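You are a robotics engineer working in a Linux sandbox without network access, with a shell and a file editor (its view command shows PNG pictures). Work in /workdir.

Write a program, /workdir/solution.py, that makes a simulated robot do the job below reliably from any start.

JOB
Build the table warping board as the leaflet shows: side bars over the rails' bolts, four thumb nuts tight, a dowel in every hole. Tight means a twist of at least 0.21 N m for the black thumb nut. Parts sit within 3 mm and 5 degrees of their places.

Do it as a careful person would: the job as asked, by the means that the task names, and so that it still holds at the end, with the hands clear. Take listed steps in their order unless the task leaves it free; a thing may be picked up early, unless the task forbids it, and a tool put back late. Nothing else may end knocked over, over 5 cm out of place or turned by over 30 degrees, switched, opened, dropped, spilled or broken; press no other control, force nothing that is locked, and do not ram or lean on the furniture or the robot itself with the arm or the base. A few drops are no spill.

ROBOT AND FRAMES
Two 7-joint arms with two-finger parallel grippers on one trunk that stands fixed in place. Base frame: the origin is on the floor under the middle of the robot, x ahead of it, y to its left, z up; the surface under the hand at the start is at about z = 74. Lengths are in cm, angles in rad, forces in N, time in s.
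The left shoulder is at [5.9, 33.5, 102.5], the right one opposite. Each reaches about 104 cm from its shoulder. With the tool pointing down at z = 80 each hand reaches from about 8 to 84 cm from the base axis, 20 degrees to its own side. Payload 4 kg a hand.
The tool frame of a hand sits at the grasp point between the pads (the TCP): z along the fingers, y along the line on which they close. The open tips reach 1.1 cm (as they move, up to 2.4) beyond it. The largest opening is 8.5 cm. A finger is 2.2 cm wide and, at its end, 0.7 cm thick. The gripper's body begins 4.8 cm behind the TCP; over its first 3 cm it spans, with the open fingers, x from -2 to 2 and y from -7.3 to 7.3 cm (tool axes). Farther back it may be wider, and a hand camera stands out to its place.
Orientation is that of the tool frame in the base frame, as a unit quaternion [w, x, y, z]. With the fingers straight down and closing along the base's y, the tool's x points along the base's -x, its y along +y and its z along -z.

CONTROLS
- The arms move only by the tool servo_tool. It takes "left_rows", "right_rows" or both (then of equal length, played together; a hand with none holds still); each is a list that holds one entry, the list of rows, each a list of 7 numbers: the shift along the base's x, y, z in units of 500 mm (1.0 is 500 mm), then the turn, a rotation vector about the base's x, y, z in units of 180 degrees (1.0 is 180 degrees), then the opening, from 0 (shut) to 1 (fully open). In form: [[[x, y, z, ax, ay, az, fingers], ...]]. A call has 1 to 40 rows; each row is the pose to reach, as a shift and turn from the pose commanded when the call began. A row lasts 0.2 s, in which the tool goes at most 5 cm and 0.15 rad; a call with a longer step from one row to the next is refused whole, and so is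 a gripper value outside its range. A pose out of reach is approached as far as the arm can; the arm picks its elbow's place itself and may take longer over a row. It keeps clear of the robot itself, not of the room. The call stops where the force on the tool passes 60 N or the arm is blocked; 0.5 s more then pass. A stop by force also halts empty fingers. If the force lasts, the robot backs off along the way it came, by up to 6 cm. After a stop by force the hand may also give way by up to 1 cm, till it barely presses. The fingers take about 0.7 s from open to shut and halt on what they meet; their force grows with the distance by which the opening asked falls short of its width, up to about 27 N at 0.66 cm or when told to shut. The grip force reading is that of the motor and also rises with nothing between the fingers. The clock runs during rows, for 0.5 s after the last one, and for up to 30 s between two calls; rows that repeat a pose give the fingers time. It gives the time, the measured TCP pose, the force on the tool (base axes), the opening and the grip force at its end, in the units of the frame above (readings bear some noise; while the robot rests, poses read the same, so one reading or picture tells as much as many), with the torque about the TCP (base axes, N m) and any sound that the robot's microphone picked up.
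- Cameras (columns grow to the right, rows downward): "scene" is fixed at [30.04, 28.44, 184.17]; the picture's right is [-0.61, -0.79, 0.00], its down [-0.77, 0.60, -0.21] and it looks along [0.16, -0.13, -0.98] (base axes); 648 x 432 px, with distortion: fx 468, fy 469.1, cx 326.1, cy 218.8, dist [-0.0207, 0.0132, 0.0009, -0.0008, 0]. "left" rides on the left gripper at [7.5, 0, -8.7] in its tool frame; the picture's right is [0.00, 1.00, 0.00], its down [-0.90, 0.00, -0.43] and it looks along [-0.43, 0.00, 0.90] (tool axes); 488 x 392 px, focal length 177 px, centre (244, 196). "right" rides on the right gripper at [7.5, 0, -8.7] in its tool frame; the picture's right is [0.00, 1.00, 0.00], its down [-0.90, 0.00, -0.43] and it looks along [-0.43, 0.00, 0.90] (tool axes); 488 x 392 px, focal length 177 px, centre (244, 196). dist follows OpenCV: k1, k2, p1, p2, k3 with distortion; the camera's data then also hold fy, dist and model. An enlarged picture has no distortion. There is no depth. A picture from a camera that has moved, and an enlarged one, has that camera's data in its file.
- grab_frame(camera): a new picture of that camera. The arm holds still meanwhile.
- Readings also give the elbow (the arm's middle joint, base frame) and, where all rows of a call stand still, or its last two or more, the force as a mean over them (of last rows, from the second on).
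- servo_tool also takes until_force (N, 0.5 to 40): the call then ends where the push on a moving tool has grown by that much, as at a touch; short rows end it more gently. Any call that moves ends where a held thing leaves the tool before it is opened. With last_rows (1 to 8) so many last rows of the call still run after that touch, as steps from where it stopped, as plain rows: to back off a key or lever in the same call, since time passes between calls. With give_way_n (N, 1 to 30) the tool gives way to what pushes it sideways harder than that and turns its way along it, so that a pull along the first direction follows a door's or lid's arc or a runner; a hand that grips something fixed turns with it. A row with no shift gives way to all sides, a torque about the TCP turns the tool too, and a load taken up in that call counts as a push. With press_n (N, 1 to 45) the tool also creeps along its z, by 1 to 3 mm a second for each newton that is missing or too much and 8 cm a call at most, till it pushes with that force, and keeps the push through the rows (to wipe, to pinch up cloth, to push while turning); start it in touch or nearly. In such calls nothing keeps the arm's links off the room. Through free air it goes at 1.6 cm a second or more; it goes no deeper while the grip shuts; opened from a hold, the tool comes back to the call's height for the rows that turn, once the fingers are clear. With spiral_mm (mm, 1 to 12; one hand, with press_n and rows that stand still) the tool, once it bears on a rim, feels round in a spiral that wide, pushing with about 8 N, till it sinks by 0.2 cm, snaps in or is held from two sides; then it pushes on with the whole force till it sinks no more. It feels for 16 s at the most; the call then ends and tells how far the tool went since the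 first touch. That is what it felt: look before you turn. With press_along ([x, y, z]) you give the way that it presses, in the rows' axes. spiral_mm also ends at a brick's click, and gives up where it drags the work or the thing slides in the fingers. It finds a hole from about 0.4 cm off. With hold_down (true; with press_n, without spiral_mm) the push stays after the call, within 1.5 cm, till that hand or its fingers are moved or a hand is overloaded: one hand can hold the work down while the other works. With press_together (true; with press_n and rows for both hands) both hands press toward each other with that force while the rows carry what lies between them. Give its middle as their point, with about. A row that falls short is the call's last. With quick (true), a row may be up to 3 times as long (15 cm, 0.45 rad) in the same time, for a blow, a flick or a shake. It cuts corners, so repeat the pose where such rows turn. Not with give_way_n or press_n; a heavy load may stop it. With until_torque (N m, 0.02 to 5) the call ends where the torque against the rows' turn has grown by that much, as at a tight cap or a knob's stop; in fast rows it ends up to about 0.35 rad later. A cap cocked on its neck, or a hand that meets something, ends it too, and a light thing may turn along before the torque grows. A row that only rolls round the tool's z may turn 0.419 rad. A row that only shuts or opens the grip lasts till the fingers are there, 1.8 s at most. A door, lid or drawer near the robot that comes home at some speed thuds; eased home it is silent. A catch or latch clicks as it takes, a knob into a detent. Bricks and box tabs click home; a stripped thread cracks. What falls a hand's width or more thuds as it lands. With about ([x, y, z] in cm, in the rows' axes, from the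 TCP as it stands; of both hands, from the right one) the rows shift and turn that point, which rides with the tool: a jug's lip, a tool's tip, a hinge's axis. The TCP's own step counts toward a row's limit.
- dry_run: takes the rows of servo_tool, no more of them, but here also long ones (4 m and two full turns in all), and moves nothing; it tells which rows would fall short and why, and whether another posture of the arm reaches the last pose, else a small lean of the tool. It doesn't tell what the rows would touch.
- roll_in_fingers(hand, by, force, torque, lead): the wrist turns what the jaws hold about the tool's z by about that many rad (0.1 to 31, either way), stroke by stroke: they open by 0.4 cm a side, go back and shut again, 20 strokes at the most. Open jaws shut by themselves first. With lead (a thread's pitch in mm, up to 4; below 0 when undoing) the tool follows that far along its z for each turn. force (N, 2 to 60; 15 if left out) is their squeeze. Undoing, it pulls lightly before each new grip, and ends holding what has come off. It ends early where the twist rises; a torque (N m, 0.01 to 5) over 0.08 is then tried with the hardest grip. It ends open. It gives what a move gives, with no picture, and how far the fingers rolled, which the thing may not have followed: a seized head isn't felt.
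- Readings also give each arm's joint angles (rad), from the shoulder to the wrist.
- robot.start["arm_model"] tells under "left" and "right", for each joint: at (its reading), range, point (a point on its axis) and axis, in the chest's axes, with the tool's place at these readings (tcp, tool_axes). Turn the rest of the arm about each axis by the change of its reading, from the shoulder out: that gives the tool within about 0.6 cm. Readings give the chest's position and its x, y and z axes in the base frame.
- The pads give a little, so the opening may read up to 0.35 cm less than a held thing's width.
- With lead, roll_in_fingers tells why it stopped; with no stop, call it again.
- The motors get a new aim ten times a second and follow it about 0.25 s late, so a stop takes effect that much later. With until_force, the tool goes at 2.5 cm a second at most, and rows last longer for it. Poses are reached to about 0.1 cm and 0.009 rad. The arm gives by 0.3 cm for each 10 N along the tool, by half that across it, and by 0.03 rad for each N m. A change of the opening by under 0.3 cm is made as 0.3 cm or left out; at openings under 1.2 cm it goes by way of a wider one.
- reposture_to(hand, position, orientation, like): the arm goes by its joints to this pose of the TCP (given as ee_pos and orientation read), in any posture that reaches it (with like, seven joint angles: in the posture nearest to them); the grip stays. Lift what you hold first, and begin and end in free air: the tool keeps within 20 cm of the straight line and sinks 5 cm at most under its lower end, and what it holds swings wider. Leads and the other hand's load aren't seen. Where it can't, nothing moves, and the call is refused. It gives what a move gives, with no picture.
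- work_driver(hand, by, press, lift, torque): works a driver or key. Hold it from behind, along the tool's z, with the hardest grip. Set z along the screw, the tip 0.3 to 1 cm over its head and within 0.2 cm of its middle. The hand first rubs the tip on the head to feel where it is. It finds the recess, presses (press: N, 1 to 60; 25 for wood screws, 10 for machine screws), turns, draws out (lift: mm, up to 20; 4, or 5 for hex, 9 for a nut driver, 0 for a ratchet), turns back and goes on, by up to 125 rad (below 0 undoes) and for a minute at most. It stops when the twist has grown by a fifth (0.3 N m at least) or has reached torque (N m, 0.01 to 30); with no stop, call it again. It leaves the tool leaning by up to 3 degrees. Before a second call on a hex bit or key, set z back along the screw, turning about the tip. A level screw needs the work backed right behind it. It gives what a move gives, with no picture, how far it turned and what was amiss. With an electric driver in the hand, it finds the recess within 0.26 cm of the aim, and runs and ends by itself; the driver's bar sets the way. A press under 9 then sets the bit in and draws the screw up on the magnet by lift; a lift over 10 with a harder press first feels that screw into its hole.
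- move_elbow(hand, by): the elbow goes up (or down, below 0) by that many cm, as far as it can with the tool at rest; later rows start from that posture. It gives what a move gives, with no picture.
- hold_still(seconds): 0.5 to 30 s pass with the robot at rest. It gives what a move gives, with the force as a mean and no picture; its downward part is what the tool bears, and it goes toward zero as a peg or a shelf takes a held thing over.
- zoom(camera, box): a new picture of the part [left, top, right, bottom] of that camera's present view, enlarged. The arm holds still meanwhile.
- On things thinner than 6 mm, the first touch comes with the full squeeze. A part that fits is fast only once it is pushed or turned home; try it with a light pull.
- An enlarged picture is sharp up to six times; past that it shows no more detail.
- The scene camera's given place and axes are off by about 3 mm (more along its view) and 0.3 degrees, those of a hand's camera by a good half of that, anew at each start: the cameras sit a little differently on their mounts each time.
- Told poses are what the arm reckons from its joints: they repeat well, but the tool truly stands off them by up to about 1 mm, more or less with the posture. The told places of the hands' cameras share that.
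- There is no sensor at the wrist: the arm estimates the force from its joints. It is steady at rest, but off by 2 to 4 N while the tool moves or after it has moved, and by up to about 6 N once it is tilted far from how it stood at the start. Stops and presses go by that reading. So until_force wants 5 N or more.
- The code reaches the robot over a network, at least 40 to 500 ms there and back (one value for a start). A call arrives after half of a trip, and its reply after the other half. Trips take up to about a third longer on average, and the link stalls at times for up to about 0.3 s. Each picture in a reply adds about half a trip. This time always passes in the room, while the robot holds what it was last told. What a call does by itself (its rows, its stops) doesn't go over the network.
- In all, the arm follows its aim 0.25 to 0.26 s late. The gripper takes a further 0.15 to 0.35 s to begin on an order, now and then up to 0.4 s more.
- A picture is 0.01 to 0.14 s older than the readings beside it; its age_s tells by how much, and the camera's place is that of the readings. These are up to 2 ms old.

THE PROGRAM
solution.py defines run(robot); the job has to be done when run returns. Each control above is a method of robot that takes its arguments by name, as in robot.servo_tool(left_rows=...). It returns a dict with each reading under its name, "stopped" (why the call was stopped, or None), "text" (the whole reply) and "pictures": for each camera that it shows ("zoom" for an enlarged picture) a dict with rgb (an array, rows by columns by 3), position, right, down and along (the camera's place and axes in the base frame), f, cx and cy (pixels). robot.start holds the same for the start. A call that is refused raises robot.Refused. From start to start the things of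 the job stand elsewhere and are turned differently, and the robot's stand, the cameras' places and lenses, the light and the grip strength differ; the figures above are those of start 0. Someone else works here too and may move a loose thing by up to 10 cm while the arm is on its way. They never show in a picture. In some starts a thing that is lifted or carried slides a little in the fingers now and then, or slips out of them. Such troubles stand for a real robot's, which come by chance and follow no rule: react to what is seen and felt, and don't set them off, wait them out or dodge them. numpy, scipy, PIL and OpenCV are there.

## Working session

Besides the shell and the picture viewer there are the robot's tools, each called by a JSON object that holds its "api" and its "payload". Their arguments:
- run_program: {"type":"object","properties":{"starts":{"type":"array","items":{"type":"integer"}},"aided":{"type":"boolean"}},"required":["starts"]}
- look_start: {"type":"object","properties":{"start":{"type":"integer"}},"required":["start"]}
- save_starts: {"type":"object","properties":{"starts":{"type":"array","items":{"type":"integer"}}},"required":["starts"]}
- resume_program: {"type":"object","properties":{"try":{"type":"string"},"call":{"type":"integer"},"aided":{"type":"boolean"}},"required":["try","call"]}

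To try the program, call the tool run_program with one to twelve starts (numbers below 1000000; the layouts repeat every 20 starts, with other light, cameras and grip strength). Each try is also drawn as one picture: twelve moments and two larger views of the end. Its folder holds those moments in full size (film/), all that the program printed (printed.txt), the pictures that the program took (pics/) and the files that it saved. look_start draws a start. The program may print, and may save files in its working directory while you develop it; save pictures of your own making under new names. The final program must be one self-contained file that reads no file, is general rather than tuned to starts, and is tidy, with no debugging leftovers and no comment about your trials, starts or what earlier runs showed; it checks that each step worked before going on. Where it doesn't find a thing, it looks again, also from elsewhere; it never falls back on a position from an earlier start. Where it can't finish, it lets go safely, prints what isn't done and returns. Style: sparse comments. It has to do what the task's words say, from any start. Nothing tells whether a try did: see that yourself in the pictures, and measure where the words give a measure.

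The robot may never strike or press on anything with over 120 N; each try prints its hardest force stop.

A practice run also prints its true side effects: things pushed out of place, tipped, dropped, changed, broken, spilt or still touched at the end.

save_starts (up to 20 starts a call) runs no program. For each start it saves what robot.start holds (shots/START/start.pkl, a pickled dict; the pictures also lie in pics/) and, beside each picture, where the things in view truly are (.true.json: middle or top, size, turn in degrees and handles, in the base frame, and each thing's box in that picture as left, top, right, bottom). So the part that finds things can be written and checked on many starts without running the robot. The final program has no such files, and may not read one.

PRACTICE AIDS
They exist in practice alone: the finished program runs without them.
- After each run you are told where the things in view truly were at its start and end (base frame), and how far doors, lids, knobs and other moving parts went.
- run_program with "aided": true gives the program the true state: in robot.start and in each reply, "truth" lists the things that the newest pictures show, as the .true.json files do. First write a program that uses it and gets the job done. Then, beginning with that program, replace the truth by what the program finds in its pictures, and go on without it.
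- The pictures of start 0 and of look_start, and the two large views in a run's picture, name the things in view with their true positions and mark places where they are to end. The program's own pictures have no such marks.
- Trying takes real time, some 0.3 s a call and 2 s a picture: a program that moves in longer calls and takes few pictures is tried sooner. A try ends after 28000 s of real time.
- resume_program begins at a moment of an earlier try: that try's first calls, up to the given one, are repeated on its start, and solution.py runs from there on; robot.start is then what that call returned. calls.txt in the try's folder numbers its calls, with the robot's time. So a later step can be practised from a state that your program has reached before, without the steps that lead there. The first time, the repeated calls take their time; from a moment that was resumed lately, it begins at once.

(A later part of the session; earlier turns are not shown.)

```bash
cd /workdir && cat src/j_dowels.py
```

```text
DOWEL_GAP, STEEPEST_HAND = 2.8, 0.97
HOLE_TO_TOP = (DOWEL_LENGTH - HOLE_DEPTH) * UP
HOLES = [(name, k) for name in ("head", "foot", "left", "right") for k in range(len(SHAPES[name].holes))]


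def holding_upright(held, foot, yaw):
    """The tool pose that stands a dowel, given by its ends in the tool's frame, on a point."""
    axis = normalised(held[1] - held[0])
    angles = yaw, np.arcsin(axis[0]), np.arctan2(axis[1], -axis[2])
    return np.r_[foot - tool_axes(angles) @ held[0], angles]


def tips_of(pose):
    return pose[:3] + tip_depth(2 * DOWEL_RADIUS) * tool_axes(pose[3:])[:, 2]


def hole_near(view, point):
    """The place of an open hole near a point, and the share of its rim that shows."""
    return fit_circle(view, np.log(np.maximum(wood_light(blurred(view.rgb, 1.0)), 0) + 6), point, HOLE_RADIUS, 1.5)


class DowelWork:
    """Takes the dowels from the rack to the holes, and stands up those that fall."""

    def __init__(self, bench):
        self.bench, self.beams = bench, bench.beams
        self.filled, self.hole = set(), HOLES[0]
        self.missed, self.tried = np.zeros((0, 3)), []
        self.skins = {opening: hand_skin(opening) for opening in (DOWEL_GAP, 1.9, 0)}

    def fill_all(self):
        self.bench.attempt(self.bench.follow_frame, self.bench.let_go, 3)
        self.bench.find_rack()
        for self.hole in HOLES:
            self.bench.attempt(self.fill, self.recover, 12)
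        self.bench.attempt(self.check, self.recover, 12)

    def hole_point(self, hole):
        return self.beams[hole[0]](SHAPES[hole[0]].holes[hole[1]])

    def note(self, filled):
        self.filled = filled
        tops = [self.hole_point(hole) + HOLE_TO_TOP for hole in filled]
        self.bench.standing = np.reshape(tops, (-1, 3))

    def fill(self):
        if self.hole not in self.filled:
            point = self.hole_point(self.hole)
            arm, held, yaw = self.take(point)
            point = self.insert(arm, held, point, yaw)
            if not stands_at([arm.look([point, point + HOLE_TO_TOP], 2.0)], point + HOLE_TO_TOP):
                raise Trouble("the dowel does not stand in its hole")
            self.note(self.filled | {self.hole})

    def check(self):
        """Looks over all the holes; one that has lost its dowel is filled on the next try."""
        self.fill()
        for name in SHAPES:
            points = {hole: self.hole_point(hole) for hole in HOLES if hole[0] == name}
            views = self.bench.around(np.mean(list(points.values()), 0) + 4 * UP, 20, 11)
            for hole, point in points.items():
                if not stands_at(views, point + HOLE_TO_TOP) and max(hole_near(view, point)[1] for view in views) > 0.8:
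                    self.hole = hole
                    self.note(self.filled - {hole})
                    raise Trouble("a hole has lost its dowel")

    def recover(self):
        """Takes stock of the frame and the rack, and stands up a dowel that is in neither."""
        bench = self.bench
        place = min(bench.arms, key=lambda arm: arm.pos[2]).pos
        bench.let_go()
        bench.follow_frame()
        self.note(self.filled)
        point = self.hole_point(self.hole)
        if self.hole not in self.filled and stands_at(bench.around(point + 4 * UP, 20, 8), point + HOLE_TO_TOP):
            self.note(self.filled | {self.hole})
        bench.scan_rack(bench.rack_body.mean(0))
        if self.lacking():
            centre = at_height(bench.middle.pos, TABLE + DOWEL_LENGTH)
            views = bench.around(centre, 19, 14)
            tops = spot_standing_dowels(views, centre, 14)
            tops = [top for top in tops[bench.over_frame(tops, -4.5)] if stands_at(views, top)]
            bench.rack = np.vstack([bench.rack, *tops])
        if self.lacking():
            if (ends := self.find_fallen(place)) is not None:
                self.stand_up(ends)
            elif not len(bench.rack):
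                bench.find_rack()

    def doubts(self):
        """How often each of the standing dowels has not been there at a close look."""
        return np.sum(cdist(self.bench.rack, self.missed) < 0.7, 1)

    def lacking(self):
        return len(self.filled) + np.sum(self.doubts() < 2) < DOWEL_COUNT

    def standing_pose(self, arm, held, foot, other=None):
        """A pose clear of all else with the dowel upright on a point, to go with another pose; or None."""
        if abs(holding_upright(held, foot, 0)[4]) > STEEPEST_HAND:
            return None
        obstacles = self.bench.obstacles()
        obstacles = obstacles[apart(obstacles, foot) > 1.5]
        for turn in sorted(np.linspace(-2.2, 2.2, 23), key=abs):
            pose = holding_upright(held, foot, arm.easy_yaw(foot) + turn)
            if (arm.can_work(pose, pose[2] + 6) and (other is None or arm.can_turn(other, pose))
                    and clearance(self.skins[DOWEL_GAP], tips_of(pose), pose[3:], obstacles) > 0.4 + abs(pose[4])):
                return pose
        return None

    def take(self, point):
        """Draws the nearest standing dowel that can be brought to a hole; gives arm, hold and a yaw for the hole."""
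        bench = self.bench
        tops = bench.rack[np.argsort(apart(bench.rack, point) + 100 * (self.doubts() // 2))]
        for pitch, arm in itertools.product((0, 0.15, -0.15, 0.3, -0.3, 0.45, 0.6), bench.arms[::-1]):
            held = upright(GRASP_DEPTH * UP, DOWEL_LENGTH) @ tool_axes((0, pitch, 0)) + 0.9 * UP
            end = self.standing_pose(arm, held, point - HOLE_DEPTH * UP)
            for top in tops if end is not None else ():
                start = self.standing_pose(arm, held, top - DOWEL_LENGTH * UP, end)
                if start is not None:
                    log("DOWEL", arm.side, top, np.degrees(start[3:5]), np.degrees(end[3]))
                    return arm, self.draw(arm, top, start), end[3]
        raise Trouble("no dowel can be brought to a hole")

    def draw(self, arm, top, grasp):
        bench = self.bench
        arm.go(grasp + [0, 0, 5.5, 0, 0, 0], CLEAR_HEIGHT, opening=DOWEL_GAP)
        found = fit_top(arm.look(upright(top), 2.5), top)
        if found is None:
            self.missed = np.vstack([self.missed, top])
            raise Trouble("the dowel is not where it was")
        grasp[:3] += found - top
        arm.go(grasp + [0, 0, 3.6, 0, 0, 0], speed=8)
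        if arm.lower(grasp[2], speed=2.5, force=8) > 0.4:
            raise Trouble("something is in the way at a dowel")
        held = self.grip(arm, upright(found, DOWEL_LENGTH))
        bench.rack = bench.rack[apart(bench.rack, top) > 1.5]
        arm.rise(HOLE_DEPTH + 1.0, speed=5)
        return held

    def grip(self, arm, ends):
        arm.grip(0)
        arm.check_hold(2 * DOWEL_RADIUS, "dowel")
        return arm.hand.inverse()(ends) * [1, 0, 1]

    def see(self, arm, held):
        """Where the dowel now sits in the fingers."""
        views = [arm.look(arm.hand(held), 2.5)]
        ends, shown = fit_dowel(views, arm.hand(held), (0.12, 0.05, 0.6), (0.005, 0.06), arm.axes[:, 1])
        log("in hand", *(arm.hand.inverse()(ends) - held), shown)
        if shown[0] < 0.45:
            raise Trouble("the dowel cannot be made out in the fingers")
        return arm.hand.inverse()(ends)

    def carry(self, arm, held, end):
        self.bench.carry(arm, np.linspace(*held, 8) + [[[0.5, 0, 0]], [[-0.5, 0, 0]]], detours(arm.aim, end))

    def insert(self, arm, held, point, yaw):
        """Carries the dowel to a hole and pushes it home; gives the place of the hole."""
        def above(gap, aside=0.0):
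            return holding_upright(held, point + gap * UP + aside, yaw)

        inward = normalised(self.bench.middle(THICK * UP) - point)
        for count in range(4):
            # The dowel shows best against the bare table inside the frame.
            poses = [above(0, distance * inward) for distance in (7, 5, 3, 0)]
            self.carry(arm, held, max(poses, key=arm.at_ease))
            held = self.see(arm, held)
            self.carry(arm, held, above(1.5, unit(yaw)))
            arm.go(above(1.5, unit(yaw)), speed=8)
            seen, share = hole_near(arm.look(point, 3.0), point)
            log("hole", seen - point, share)
            if share < 0.4:
                raise Trouble("the hole is not where it was")
            point = seen
            arm.settle(above(0.4), [held[0]], 0.05, speed=8)
            home = above(-HOLE_DEPTH)[2]
            arm.lower(home - 0.8, speed=2.0)
            log("dowel down", arm.pos[2] - home)
            if arm.pos[2] > home + 1.0 and count:
                arm.move(press_n=8, spiral_mm=4, press_along=[0, 0, -1], rest=2)
                log("spiral", arm.pos[2] - home)
            if arm.pos[2] < home + 1.0:
                arm.lower(home - 0.8, speed=1.5, force=12)
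                log("pushed", arm.pos[2] - home)
                arm.grip(DOWEL_GAP)
                arm.rise(5.5)
                return point
            arm.rise(1.5, speed=4)
        raise Trouble("the dowel does not go into its hole")

    def find_fallen(self, near):
        """The ends of a dowel that lies or leans somewhere, or None."""
        for place in (near, *(LOOKOUTS[np.argsort(apart(LOOKOUTS, near))] + [6, 0])):
            centre = at_height(place, TABLE + 1)
            for guess in spot_fallen_dowels(self.bench.around(centre, 29, 19), centre, 19)[:2]:
                ends = self.examine(guess, 0.4)[0]
                if ends is not None:
                    return ends
        return None

    def examine(self, guess, shift):
        """The ends of a fallen dowel from close by (None if it is not there), and all that is around it."""
        views = self.bench.around(guess.mean(0), 16.5, 9)
        ends, shown = fit_dowel(views, guess, shift, 0.05, pale=True)
        log("fallen", *ends, shown)
        grid = plane_grid(at_height(ends.mean(0), TABLE + BOARD), 8.5, 0.4)
        raised = ~np.any([bare_table(view, grid, 1.5) for view in views], 0)
        raised &= apart(grid[:, :, None], np.linspace(*ends, 30)).min(-1) > DOWEL_RADIUS + 0.3
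        around = np.vstack([self.bench.obstacles(), cylinders(grid[raised], 0.2)])
        return ends if shown.prod() > 0.35 and abs(ends[1, 2] - ends[0, 2]) < 10.5 else None, around

    def grasps(self, ends, around):
        """Ways to take a dowel that lies or leans, best first: arm, opening, pose and its ends in the hand."""
        options = []
        for far, near in (ends, ends[::-1]):
            axis = normalised(near - far)
            yaw = np.arctan2(axis[1], axis[0])
            under = np.cross(unit(yaw + PI / 2), axis)
            for pitch, offset, depth, opening in itertools.product(
                    (0.9, 0.78, 0.65, 0.5, 0.3, 0), (1.3, 2.3, 4.5, 7), (0.9, 0.48), (DOWEL_GAP, 1.9)):
                axes = tool_axes((yaw, pitch, 0))
                tips = near - offset * axis + depth * under + 1.1 * axes[:, 0]
                if tips[2] - 1.1 * axes[2, 0] < TABLE - 0.1 or -offset * axis @ axes[:, 2] > 4.5:
                    continue
                gap = min(clearance(self.skins[opening], tips, (yaw, pitch, 0), around, -0.1),
                          clearance(self.skins[0], tips, (yaw, pitch, 0), self.bench.dowels()))
                for arm in self.bench.arms if gap > 0.1 else ():
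                    pose = np.r_[tips - tip_depth(2 * DOWEL_RADIUS) * axes[:, 2], arm.yaw_near(tips, yaw), pitch, 0]
                    if arm.can_work(pose, CLEAR_HEIGHT):
                        worth = (4 * min(gap, 0.5) + depth + 0.5 * opening - 0.1 * offset - abs(pitch - 0.75)
                                 - 5 * arm.effort(pose) - 2 * sum(np.abs(pose - bad).max() < 0.6 for bad in self.tried))
                        options.append((worth, arm, opening, pose, (np.array([far, near]) - pose[:3]) @ axes))
        return [option[1:] for option in sorted(options, key=lambda option: -option[0])]

    def to_stand(self, options):
        """The first of these grasps with which the dowel can be stood inside the frame, and that pose; or None."""
        places = self.bench.middle([[0, 0, 0], [5, 0, 0], [-5, 0, 0], [0, 3, 0], [0, -3, 0]])
        places = places[cdist(places[:, :2], self.bench.dowels()[:, :2]).min(1, initial=9) > 4]
        for option, place in itertools.product(options, places):
            arm, _, start, held = option
            pose = self.standing_pose(arm, held, at_height(place, TABLE), start)
            if pose is not None:
                return option, pose
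        return None

    def to_lie(self, options):
        """A grasp and a pose that lay the dowel inside the frame so that it can be stood up from there; or None."""
        obstacles = self.bench.obstacles()
        for along, turn in itertools.product((0, -5, 5), (0, 0.5, -0.5, 1.0, -1.0, PI / 2)):
            ends = self.bench.middle([along, 0, DOWEL_RADIUS] + np.outer([-0.5, 0.5], DOWEL_LENGTH * unit(turn)))
            if self.to_stand(self.grasps(ends, obstacles)):
                for option, (far, near) in itertools.product(options, (ends, ends[::-1])):
                    arm, opening, start, held = option
                    axis = held[1] - held[0]
                    angles = arm.yaw_near(near, np.arctan2(*(near - far)[1::-1])), np.arctan2(-axis[2], -axis[0]), 0
                    pose = np.r_[far - tool_axes(angles) @ held[0], angles]
                    if (abs(angles[1]) < STEEPEST_HAND and arm.can_work(pose, CLEAR_HEIGHT)
                            and arm.can_turn(start, pose)
                            and clearance(self.skins[opening], tips_of(pose), angles, obstacles) > 0.5):
                        return option, pose
        return None

    def stand_up(self, ends):
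        """Stands a fallen dowel on the table inside the frame; it is first moved where that takes more room."""
        for _ in range(8):
            ends, around = self.examine(ends, 0.8)
            if ends is None:
                raise Trouble("the fallen dowel has moved")
            options = self.grasps(ends, around)
            standing = self.to_stand(options)
            plan = standing or options and self.to_lie(options)
            if not plan:
                ends = self.drag(ends, around)
                continue
            option, pose = plan
            log("to stand" if standing else "to lie", option[0].side, *option[1:3], pose)
            arm, held = option[0], self.pick_up(*option)
            self.carry(arm, held, pose)
            arm.go(pose + [0, 0, 1.2, 0, 0, 0], speed=5)
            arm.lower(pose[2] - 0.8, speed=1.0)
            log("set down", arm.pos[2] - pose[2])
            ends = arm.hand(held)
            arm.grip(DOWEL_GAP + 0.6 * bool(standing))
            arm.rise(5, speed=5)
            if standing:
                self.bench.rack = np.vstack([self.bench.rack, at_height(ends[0], TABLE + DOWEL_LENGTH)])
                return
        raise Trouble("the fallen dowel cannot be got at")

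    def pick_up(self, arm, opening, pose, held):
        self.tried.append(pose)
        ends = Pose(pose[:3], tool_axes(pose[3:]))(held)
        arm.go(pose + [0, 0, 2.5, 0, 0, 0], CLEAR_HEIGHT, opening=opening, speed=12)
        found, shown = fit_dowel([arm.look(ends, 2.0)], ends, (0.1, 0.3, 0.1), (0.03, 0.005), arm.axes[:, 1], True)
        log("lies", *(found - ends), shown)
        if shown[0] < 0.35:
            raise Trouble("the fallen dowel has moved")
        pose = pose + np.r_[(found - ends)[1] @ arm.axes[:, 1] * arm.axes[:, 1], 0, 0, 0]
        arm.go(pose + [0, 0, 1.5, 0, 0, 0], speed=5)
        if arm.lower(pose[2] - 0.1, speed=1.2) > 0.55:
            raise Trouble("something is in the way at the fallen dowel")
        held = self.grip(arm, ends)
        arm.rise(1.5, speed=4)
        return held

    def drag(self, ends, around):
        """Rolls or slides a dowel toward more room; gives its new ends."""
        axis = normalised((ends[1] - ends[0]) * [1, 1, 0])
        side, spine, options = np.cross(UP, axis), np.linspace(*ends, 12), []
        moves = [(sign * side, lead, 2 * (1.0 - lead), 0.5) for sign in (-1, 1) for lead in (0, 0.35, 0.7)]
        moves += [(sign * axis, 0, stroke, 1.0) for sign in (-1, 1) for stroke in (4, 8, 12)]
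        for move, spot, flip, arm in itertools.product(moves, (6, 3, 8), (-1, 1), self.bench.arms):
            way, lead, stroke, share = move
            tips = spine[spot] + lead * way + DOWEL_RADIUS * UP
            angles = arm.yaw_near(tips, np.arctan2(*(flip * side)[1::-1])), 0, 0
            pose = np.r_[tips + tip_depth(0) * UP, angles]
            room = room_at(spine + share * stroke * way, around, 0.3)
            if room.min() > 0.35 and arm.can_work(pose, CLEAR_HEIGHT) and all(
                    clearance(self.skins[0], tips + k * stroke * way, angles, around) > 0.05 for k in (0, 0.5, 1)):
                worth = min(np.sort(room)[-3], 2.6) - 0.02 * stroke - 0.01 * abs(spot - 6) - 0.3 * arm.effort(pose)
                options.append((worth, arm, pose, stroke * way, share))
        if not options:
            raise Trouble("the fallen dowel cannot be got at")
        _, arm, pose, stroke, share = max(options, key=lambda option: option[0])
        log("drag", arm.side, pose, stroke)
        self.bench.drag(arm, pose, stroke)
        return ends + share * stroke
```

```bash
cd /workdir && cat src/a_core.py src/a_image.py
```

```text
"""Builds the table warping board: rails, side bars, thumb nuts, dowels. Lengths in cm, angles in rad."""
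import functools
import itertools
from collections import namedtuple

import cv2
import numpy as np
from scipy import ndimage
from scipy.optimize import least_squares
from scipy.spatial.distance import cdist
from scipy.spatial.transform import Rotation

PI = np.pi
UP = np.array([0.0, 0.0, 1.0])
FULL_OPENING = 8.5
UPPER_ARM, FOREARM, WRIST_LENGTH = 42.1, 31.4, 31.0
PARKING = {"left": (32, 60, 108), "right": (34, -45, 108)}
EASY_POSTURE = [0.0, 0.2, 0.0, 1.6, 0.0, 1.3, 0.0]
CAMERA_PLACE = np.array([7.5, 0.0, -8.8])
CAMERA_AXES = Rotation.from_euler("y", -0.4445).as_matrix() @ np.array([[0, -1, 0], [1, 0, 0], [0, 0, 1.0]])


class Trouble(Exception):
    """A step did not work out as it should."""


def wrap(angle, period=2 * PI):
    return (angle + period / 2) % period - period / 2


def unit(angle):
    return np.array([np.cos(angle), np.sin(angle), 0.0])


def normalised(vectors):
    return vectors / np.maximum(np.linalg.norm(vectors, axis=-1, keepdims=True), 1e-9)


def about_z(angle):
    return Rotation.from_euler("z", angle).as_matrix()


def at_height(point, z):
    return np.array([point[0], point[1], z], float)


def tool_axes(angles):
    """Axes of a tool that points down at angles (yaw, pitch, roll) = 0."""
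    return Rotation.from_euler("ZYX", angles).as_matrix() @ np.diag([-1.0, 1.0, -1.0])


def tool_angles(axes, near_yaw):
    yaw, pitch, roll = Rotation.from_matrix(axes @ np.diag([-1.0, 1.0, -1.0])).as_euler("ZYX")
    return np.array([near_yaw + wrap(yaw - near_yaw), pitch, roll])


def circle(count):
    return np.array([unit(angle) for angle in np.linspace(0, 2 * PI, count, endpoint=False)])


def plane_grid(centre, half, step):
    """Points of a level patch; rows run along x and columns along y."""
    half = np.broadcast_to(half, 2)
    x, y = np.meshgrid(*(np.arange(-h, h + 1e-6, step) for h in half), indexing="ij")
    return np.stack([x, y, 0 * x], -1) + centre


def apart(a, b):
    """Level distance."""
    return np.linalg.norm(np.asarray(a)[..., :2] - np.asarray(b)[..., :2], axis=-1)


def tip_depth(opening):
    """How far the fingertips reach beyond the TCP."""
    return np.interp(opening, [2.0, 3.4, 4.6, 6.0, 8.5], [2.41, 2.3, 2.16, 1.9, 1.07])


def facing(point, distance, angles, ahead=1.5):
    """The tool pose that has the point that far beyond the TCP and a little toward the camera."""
    return np.r_[point - tool_axes(angles) @ [ahead, 0, distance], angles]


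class Pose:
    def __init__(self, pos, axes):
        self.pos, self.axes = np.array(pos, float), np.array(axes, float)

    @classmethod
    def flat(cls, pos, yaw):
        return cls(pos, about_z(yaw))

    def __call__(self, points):
        return self.pos + np.asarray(points, float) @ self.axes.T

    def __mul__(self, other):
        return Pose(self(other.pos), self.axes @ other.axes)

    def inverse(self):
        return Pose(-self.pos @ self.axes, self.axes.T)

    def nudged(self, change):
        return self * Pose(change[:3], Rotation.from_rotvec(change[3:]).as_matrix())

    @property
    def yaw(self):
        return np.arctan2(self.axes[1, 0], self.axes[0, 0])

    @property
    def tilt(self):
        return np.arccos(min(abs(self.axes[2, 2]), 1.0))


class View:
    """A picture of a hand camera with the tool pose that it was taken from."""

    def __init__(self, picture, tcp, mount):
        self.rgb = np.asarray(picture["rgb"], np.float32)
        self.f = picture["f"]
        self.centre = np.array([picture["cx"], picture["cy"]])
        left, _, right = np.linalg.svd(np.stack([picture[k] for k in ("right", "down", "along")], 1))
        self.tool = left @ right @ CAMERA_AXES.T
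        self.tcp = np.array(tcp, float)
        self.set_mount(mount)

    def set_mount(self, mount):
        self.origin = self.tcp + self.tool @ (CAMERA_PLACE + mount[:3])
        self.axes = self.tool @ Rotation.from_rotvec(mount[3:]).as_matrix() @ CAMERA_AXES

    def project(self, points):
        local = (np.asarray(points, float) - self.origin) @ self.axes
        return self.centre + self.f * local[..., :2] / np.maximum(local[..., 2:], 1e-3)

    def rays(self, pixels):
        flat = (np.asarray(pixels, float) - self.centre) / self.f
        return np.concatenate([flat, np.ones_like(flat[..., :1])], -1) @ self.axes.T

    def on_plane(self, pixels, z):
        rays = self.rays(pixels)
        return self.origin + rays * ((z - self.origin[2]) / rays[..., 2])[..., None]

    def sample(self, points, image=None):
        """Colours where the points fall in the picture; NaN outside it."""
        pixels = (self.project(points) - 0.5).astype(np.float32)
        image = self.rgb if image is None else image
        return cv2.remap(image, pixels[..., 0], pixels[..., 1], cv2.INTER_LINEAR, borderValue=(np.nan,) * 4)

    def in_front(self, points):
        """Whether the points lie in the part of the picture that the gripper leaves free."""
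        local = (points - self.origin) @ self.axes
        return local[..., 1] < 0.13 * local[..., 2]

    def patch(self, z, step, half=45):
        """A level grid over what the picture shows."""
        width, height = self.rgb.shape[1::-1]
        return plane_grid(self.on_plane([width / 2, height / 3], z), min(half * 200 / self.f + 4, half), step)


class Arm:
    def __init__(self, robot, side):
        self.robot, self.side = robot, side
        model = robot.start["arm_model"][side]
        self.shoulder = np.array(robot.start["chest position"]) + np.array(model["point"][1])
        self.partner, self.calibrated = None, False
        self.roll_sign = -np.sign(np.dot(model["axis"][6], model["tool_axes"][2]))
        self.lens = robot.start["pictures"].get(side) or robot.grab_frame(camera=side)["pictures"][side]
        self.mount = np.zeros(6)
        self.read(robot.start, anew=True)
        self.opening = min(self.width, FULL_OPENING)
        self.adopt()

    def read(self, reply, anew=False):
        self.pos = np.array(reply[self.side + "_ee_pos"], float)
        w, x, y, z = reply[self.side + "_orientation"]
        self.axes = Rotation.from_quat([x, y, z, w]).as_matrix()
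        self.width = reply[self.side + "_gripper_width"]
        self.joints = np.array(reply[self.side + "_joint angles"], float)
        near_yaw = self.easy_yaw(self.pos) + self.roll_sign * self.joints[6] if anew else self.angles[0]
        self.angles = tool_angles(self.axes, near_yaw)
        self.reply = reply

    def adopt(self, share=1.0):
        """Draws the reckoned command toward the measured pose."""
        if share == 1.0:
            self.aim = np.r_[self.pos, self.angles]
        else:
            self.aim = self.aim + share * (np.r_[self.pos, self.angles] - self.aim)

    def easy_yaw(self, point):
        """The yaw at which the last joint is in the middle of its range."""
        return PI + np.arctan2(point[1] - self.shoulder[1], point[0] - self.shoulder[0])

    def yaw_near(self, point, yaw, period=2 * PI):
        easy = self.easy_yaw(point)
        return easy + wrap(yaw - easy, period)

    def reach_margin(self, point, angles=(0, 0, 0)):
        wrist = np.asarray(point, float) - WRIST_LENGTH * tool_axes(angles)[:, 2]
        span = np.linalg.norm(wrist - self.shoulder, axis=-1)
        return np.minimum(span - 24.5, 72.0 - span)

    def at_ease(self, pose):
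        """Whether a pose is in reach with the elbow up, and the wrist bent down and off its stops."""
        axes = tool_axes(pose[3:])
        way = pose[:3] - WRIST_LENGTH * axes[:, 2] - self.shoulder
        span = np.linalg.norm(way)
        if not 24.8 < span < 71.7:
            return False
        dip = np.arccos((span ** 2 + FOREARM ** 2 - UPPER_ARM ** 2) / (2 * FOREARM * span)) - np.arcsin(way[2] / span)
        along, _, over = Rotation.from_euler("ZY", [np.arctan2(way[1], way[0]), dip]).as_matrix().T @ axes
        return over[2] < -0.2 and along[2] > -0.32 and abs(np.arctan2(along[1], along[0])) < 2.6

    def can_work(self, pose, height):
        """Whether the arm can come down to a pose from that height, clear of the trunk and of its partner."""
        wrist = pose[:3] - WRIST_LENGTH * tool_axes(pose[3:])[:, 2]
        return (abs(pose[3] - self.easy_yaw(pose)) < 2.3 and wrist[0] > 15
                and apart(wrist, PARKING[self.partner.side]) > 15
                and self.at_ease(pose) and self.at_ease(np.r_[pose[:2], height, pose[3:]]))

    def can_turn(self, start, end):
        """Whether the wrist stays at ease between two tilted poses."""
        return max(abs(start[4]), abs(end[4])) < 0.35 or all(map(self.at_ease, np.linspace(start, end, 7)[1:-1]))

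    def effort(self, pose):
        """Small where the wrist is at ease and the hand on its own side."""
        return 0.03 * abs(pose[3] - self.easy_yaw(pose)) + 0.005 * abs(pose[1] - self.shoulder[1])

    def pose_for(self, goal, held, near_yaw=None):
        """The pose that brings a held thing to its goal."""
        hand = goal * held.inverse()
        return np.r_[hand.pos, tool_angles(hand.axes, self.aim[3] if near_yaw is None else near_yaw)]

    def pose(self, pos=None, yaw=None, pitch=None, roll=None):
        pose = self.aim.copy()
        if pos is not None:
            pose[:3] = pos
        if yaw is not None:
            pose[3:] = yaw, 0.0, 0.0
        if pitch is not None:
            pose[4] = pitch
        if roll is not None:
            pose[5] = roll
        return pose

    def play(self, poses, **options):
        """One servo call through the poses, one a row."""
        start = tool_axes(self.aim[3:])
        rows = [[*((pose[:3] - self.aim[:3]) / 50),
                 *(Rotation.from_matrix(tool_axes(pose[3:]) @ start.T).as_rotvec() / PI),
                 self.opening / FULL_OPENING] for pose in poses]
        reply = self.robot.servo_tool(**{self.side + "_rows": [np.array(rows).tolist()]}, **options)
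        self.read(reply)
        self.aim = np.array(poses[-1], float)
        miss = np.r_[self.pos, self.angles] - self.aim
        arrived = not reply["stopped"] and np.linalg.norm(miss[:3]) < 0.6 and np.abs(miss[3:]).max() < 0.06
        self.adopt(0.15 if arrived and "press_n" not in options else 1.0)
        return arrived

    def follow(self, waypoints, speed=18.0, opening=None, rest=0, **options):
        """Straight legs through the waypoints; tells whether the last one was reached."""
        if opening is not None:
            self.opening = float(np.clip(opening, 0, FULL_OPENING))
        poses, last = [], self.aim
        for target in waypoints:
            step = target - last
            count = max(np.linalg.norm(step[:3]) / (0.2 * speed), np.abs(step[3:]).sum() / 0.14, 1)
            count = int(np.ceil(count - 1e-6))
            poses += [last + step * (k + 1) / count for k in range(count)]
            last = target
        poses += [last] * rest
        while poses:
            count = 1
            while (count < min(40, len(poses)) and np.abs(poses[count][:3] - self.aim[:3]).max() < 48
                   and np.abs(poses[count][3:] - self.aim[3:]).sum() < 3.0):
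                count += 1
            if not self.play(poses[:count], **options):
                return False
            poses = poses[count:]
        return True

    def move(self, pos=None, yaw=None, pitch=None, roll=None, **options):
        return self.follow([self.pose(pos, yaw, pitch, roll)], **options)

    def settle(self, target, points=((0, 0, 0),), tolerance=0.04, **options):
        """Comes at a pose afresh until friction leaves these points of the tool's frame close to their places."""
        self.go(target, **options)
        wanted = Pose(target[:3], tool_axes(target[3:]))(points)
        for count in range(8):
            if apart(self.hand(points), wanted).max() < tolerance * (1 + count / 6):
                break
            aim = self.aim + 0.3 * (target - np.r_[self.pos, self.angles])
            self.play([aim + [0.2, 0.2, 0.4, 0.03, 0, 0]] * 2 + [aim])
        log("settled", count, apart(self.hand(points), wanted).max().round(3))

    def route(self, target, height):
        """Up to the height, across and down."""
        start, end = self.aim.copy(), target.copy()
        start[2], end[2] = max(start[2], height), max(end[2], height)
        legs = zip((self.aim, start, end), (start, end, target))
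        return [b for a, b in legs if np.abs(b - a).max() > 1e-6] or [target]

    def unwind(self):
        """Takes the joints back to an easy posture, high over the table."""
        place = np.array([40, self.shoulder[1], 112])
        for _ in range(4):
            relief = -0.1 * self.roll_sign * self.joints[6]
            yaw = self.aim[3] + self.easy_yaw(place) - self.easy_yaw(self.pos) + 4 * relief
            if self.follow(self.route(self.pose(place, yaw), 96)):
                break
            self.follow([self.aim + [0, 0, 0.5, relief, 0, 0]])
        self.read(self.robot.reposture_to(hand=self.side, position=place.tolist(), orientation=[0, 1, 0, 0],
                                          like=EASY_POSTURE), anew=True)
        self.adopt()
        log("unwound", self.joints)

    def fly(self, target, height, **options):
        """Goes to a pose by way of a height; where its joints have wound up, the arm first takes them back."""
        shoulder, wrist, bend = np.abs(self.joints[[0, 2]]).max(), abs(self.joints[4]), self.joints[5]
        if height and not self.holds and (shoulder > 1.9 or wrist > 1.6 or bend < 0.15):
            self.unwind()
        arrived = self.follow(self.route(target, height), **options)
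        if height and not arrived and not self.reply["stopped"] and self.at_ease(target):
            self.unwind()
            arrived = self.follow(self.route(target, height), **options)
        return arrived

    def park(self):
        place = PARKING[self.side]
        if np.linalg.norm(self.pos - place) > 6:
            self.fly(self.pose(place, PI), 100)
        if np.linalg.norm(self.pos - place) > 10:
            raise Trouble(f"the {self.side} arm cannot get out of the way")

    def travel(self, target, height, **options):
        """Only one arm works at a time."""
        self.partner.park()
        return self.fly(target, height, **options)

    def grip(self, opening):
        self.move(opening=opening)

    @property
    def hand(self):
        return Pose(self.pos, self.axes)

    @property
    def holds(self):
        return self.width > self.opening + 0.5

    def go(self, target, height=0.0, **options):
        if not self.travel(target, height, **options):
            raise Trouble(f"the {self.side} hand fell short ({self.reply['stopped'] or 'out of reach'})")

    def lower(self, place, speed=1.5, force=6):
        """Goes down to a place or height unless a touch stops it twice in one spot; gives the height that is left."""
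        place = at_height(self.aim, place) if np.isscalar(place) else place
        for _ in range(4):
            before = self.pos[2]
            if self.move(place, speed=speed, until_force=force) or before - self.pos[2] < 0.12:
                break
        return self.pos[2] - place[2]

    def rise(self, by, **options):
        return self.move(self.aim[:3] + by * UP, **{"speed": 8, **options})

    def check_hold(self, width, name):
        if abs(self.width - width) > 0.4 or "left the tool" in (self.reply.get("stopped") or ""):
            raise Trouble(f"the {name} is not in the fingers")

    def viewpoint(self, point, distance, yaw=None, ahead=1.5):
        """The most upright pose within reach that has the point in plain view, that far beyond the TCP."""
        yaw = self.easy_yaw(point) if yaw is None else yaw
        poses = [facing(point, distance, (yaw, pitch, 0), ahead) for pitch in (0, 0.15, -0.15, 0.3, -0.3, 0.45, 0.6)]
        return max(poses, key=lambda pose: min(self.reach_margin(pose[:3], pose[3:]), 0.5))

    def look(self, points=None, margin=0.0):
        """A picture, enlarged around the points where they are given."""
        if points is None:
            return View(self.robot.grab_frame(camera=self.side)["pictures"][self.side], self.pos, self.mount)
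        points = (np.reshape(points, (-1, 1, 3)) + margin * circle(8)).reshape(-1, 3)
        local = (self.hand.inverse()(points) - CAMERA_PLACE) @ CAMERA_AXES
        pixels = [self.lens["cx"], self.lens["cy"]] + self.lens["f"] * local[:, :2] / np.maximum(local[:, 2:], 1.0)
        half = np.array(self.lens["rgb"].shape[1::-1]) / 2
        low, high = np.clip(pixels.min(0), 0, 2 * half), np.clip(pixels.max(0), 0, 2 * half)
        size = half * np.clip(np.max((high - low) / (2 * half)), 1 / 6, 0.99)
        middle = np.clip((low + high) / 2, size, 2 * half - size)
        reply = self.robot.zoom(camera=self.side, box=np.r_[middle - size, middle + size].tolist())
        return View(reply["pictures"]["zoom"], self.pos, self.mount)


def blurred(image, sigma):
    return cv2.GaussianBlur(image, (0, 0), sigma)


def brightness(rgb):
    return np.log(rgb.mean(-1) + 6)


def redness(rgb):
    return np.log((rgb[..., 0] + 4) / (rgb[..., 1] + 4))


def greenness(rgb):
    """High on the table, near zero on grey things, whatever the colour cast."""
    return np.log((rgb[..., 1] + 4) ** 2 / ((rgb[..., 0] + 4) * (rgb[..., 2] + 4)))


def wood_light(rgb):
    """Highest on the upper faces of the rails and bars."""
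    return rgb[..., 0] - 0.6 * rgb[..., 1]


def tint(rgb):
    """Colour as brightness and two hues, scaled so that 1 is a clear difference."""
    return np.stack([brightness(rgb) / 0.25, redness(rgb) / 0.14, greenness(rgb) / 0.22], -1)


def pick_pixels(image, pixels):
    pixels = (pixels - 0.5).astype(np.float32)
    return cv2.remap(image, pixels[..., 0], pixels[..., 1], cv2.INTER_LINEAR, borderMode=cv2.BORDER_REPLICATE)


def meeting_point(views, points):
    """Where the lines of sight through these points, one for each view, come closest."""
    rays = [normalised(point - view.origin) for view, point in zip(views, points)]
    across = [1.0001 * np.eye(3) - np.outer(ray, ray) for ray in rays]
    return np.linalg.solve(sum(across), sum(part @ point for part, point in zip(across, points)))


def outline(view, skin, pitch):
    """Points on the outline of a convex body and their outward directions in the picture."""
    pixels = view.project(skin)
    hull = cv2.convexHull(pixels.astype(np.float32), returnPoints=False).ravel()
    points, normals = [], []
    for a, b in zip(hull, np.roll(hull, -1)):
        count = int(np.linalg.norm(skin[b] - skin[a]) / pitch) + 1
        points += [skin[a] + (k + 0.5) / count * (skin[b] - skin[a]) for k in range(count)]
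        side = pixels[b] - pixels[a]
        normals += [np.array([side[1], -side[0]]) / (np.linalg.norm(side) + 1e-9)] * count
    return np.array(points), np.array(normals)


def mean_under(image, mask):
    return cv2.filter2D(image.astype(np.float32), -1, (mask / mask.sum()).astype(np.float32))


def ring_mean(image, inner, outer):
    size = int(np.ceil(outer))
    distance = np.hypot(*np.mgrid[-size:size + 1, -size:size + 1])
    return mean_under(image, (distance >= inner) & (distance <= outer))


def shifted_round(image, radius, count):
    """For each cell, the values on a circle around it."""
    return np.stack([np.roll(image, np.round(radius * way[:2]).astype(int), (0, 1)) for way in circle(count)])


def peaks(image, threshold, spacing):
    cells = np.argwhere((image == ndimage.maximum_filter(image, spacing)) & (image > threshold))
    return tuple(cells[np.argsort(-image[tuple(cells.T)])].T)


def summit(values, offsets):
    """Where each row of values peaks, and whether that is a true peak."""
    best = 1 + values[:, 1:-1].argmax(1)
    before, top, after = (values[np.arange(len(best)), best + k] for k in (-1, 0, 1))
    shift = np.clip(0.5 * (before - after) / np.minimum(before - 2 * top + after, -1e-6), -0.5, 0.5)
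    return offsets[best] + shift * (offsets[1] - offsets[0]), top >= np.maximum(before, after)


def slopes(profiles, offsets, blur):
    sigma = max(blur / (offsets[1] - offsets[0]), 1)
    return ndimage.gaussian_filter1d(np.nan_to_num(profiles), sigma, 1, order=1, mode="nearest")


def steepest(profiles, offsets, blur):
    """Where each profile rises most steeply, and whether that can be trusted."""
    found, good = summit(slopes(profiles, offsets, blur), offsets)
    return found, good & np.isfinite(profiles).all(1)


def soften(errors):
    """Keeps stray edge points from pulling a fit."""
    return np.sign(errors) * np.sqrt(np.log1p(errors ** 2))


def fit_circle(view, image, centre, radius, search):
    """The level circle near the centre where the image rises going outward, and the share of it that shows."""
    pixel = np.linalg.norm(view.origin - centre) / view.f
    around = circle(40)
    spots = plane_grid(centre, search, 0.06).reshape(-1, 1, 3)
    inner, outer = (view.sample(spots + (radius + gap) * around, image) for gap in (-0.1, 0.1))
    rise = np.nan_to_num(outer - inner)
    centre = spots[np.argmax(np.clip(rise, None, np.percentile(rise, 97)).mean(1)), 0]
    for reach in (0.16, 0.1):
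        offsets = np.linspace(-1, 1, 31) * (reach + pixel)
        profiles = view.sample(centre + around[:, None] * (radius + offsets)[:, None], image)
        found, good = steepest(profiles, offsets, 1.2 * pixel)
        good &= profiles[:, -6:].mean(1) - profiles[:, :6].mean(1) > 0.08
        ways = np.c_[around[:, :2], np.ones(40)][good]
        fit = least_squares(lambda v: np.r_[soften((ways @ v - found[good]) / 0.03), v / [1, 1, 0.02]], np.zeros(3))
        centre = centre + [*fit.x[:2], 0]
    return centre, np.sum(np.abs(ways @ fit.x - found[good]) < 0.03 + 0.5 * pixel) / 40


def edge_agreement(view, pixels, normals):
    """Near 1 where the colour changes along the normals, however faintly; near 0 where there is no edge."""
    colours = tint(blurred(view.rgb, 1.2)).astype(np.float32) * np.float32([1, 0.5, 0.5])
    down, right = (pick_pixels(slope, pixels) for slope in np.gradient(colours, axis=(0, 1)))
    across = np.sum((right * normals[..., :1] + down * normals[..., 1:]) ** 2, -1)
    total = np.sum(right ** 2 + down ** 2, -1)
    return (2 * across - total) / (total + 0.03 ** 2)


def colour_steps(colours, pixels, normals, offsets):
    """How sharply the colour changes along the normals."""
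    profiles = pick_pixels(colours, pixels[:, None] + offsets[:, None] * normals[:, None])
    return np.linalg.norm(slopes(profiles, offsets, 1.3), axis=-1) / (offsets[1] - offsets[0])


def fit_body(views, edges, start, freedom, reaches, change=(0,) * 6):
    """Refines a pose by the colour steps along edges(view, pose); freedom is the expected size of its errors.

    Each of several views may be a little off. Also gives the least share of the edges that a view bears out."""
    freedom = np.r_[freedom, np.full(2 * len(views), 0.04 if len(views) > 1 else 0.0005)]
    pose, change = start.nudged(change), np.r_[change, np.zeros(2 * len(views))]
    colours = [tint(blurred(view.rgb, 0.8)) for view in views]
    for reach in reaches:
        seen = []
        for view, image, shift in zip(views, colours, change[6:].reshape(-1, 2)):
            points, normals = edges(view, pose)
            scale = view.f / np.linalg.norm(view.origin - points.mean(0))
            pixels = view.project(points) + scale * shift
            offsets = np.linspace(-1, 1, 41) * (reach * scale + 1.5)
            steps = colour_steps(image, pixels, normals, offsets)
            found, good = summit(steps, offsets)
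            good &= steps.max(1) > 0.08
            seen.append((view, pose.inverse()(points), normals, pixels + found[:, None] * normals, scale, good))

        def errors(values):
            trial, shifts = start.nudged(values[:6]), values[6:].reshape(-1, 2)
            return [np.sum(((view.project(trial(points)) - pixels) / scale + shift) * normals, 1)[good]
                    for (view, points, normals, pixels, scale, good), shift in zip(seen, shifts)]

        change = least_squares(lambda v: np.r_[soften(np.concatenate(errors(v)) / (0.3 * reach)), v / freedom],
                               change, x_scale=freedom, max_nfev=25).x
        pose = start.nudged(change[:6])
    return pose, min(np.sum(np.abs(error) < 0.06) / len(entry[1]) for entry, error in zip(seen, errors(change)))
```

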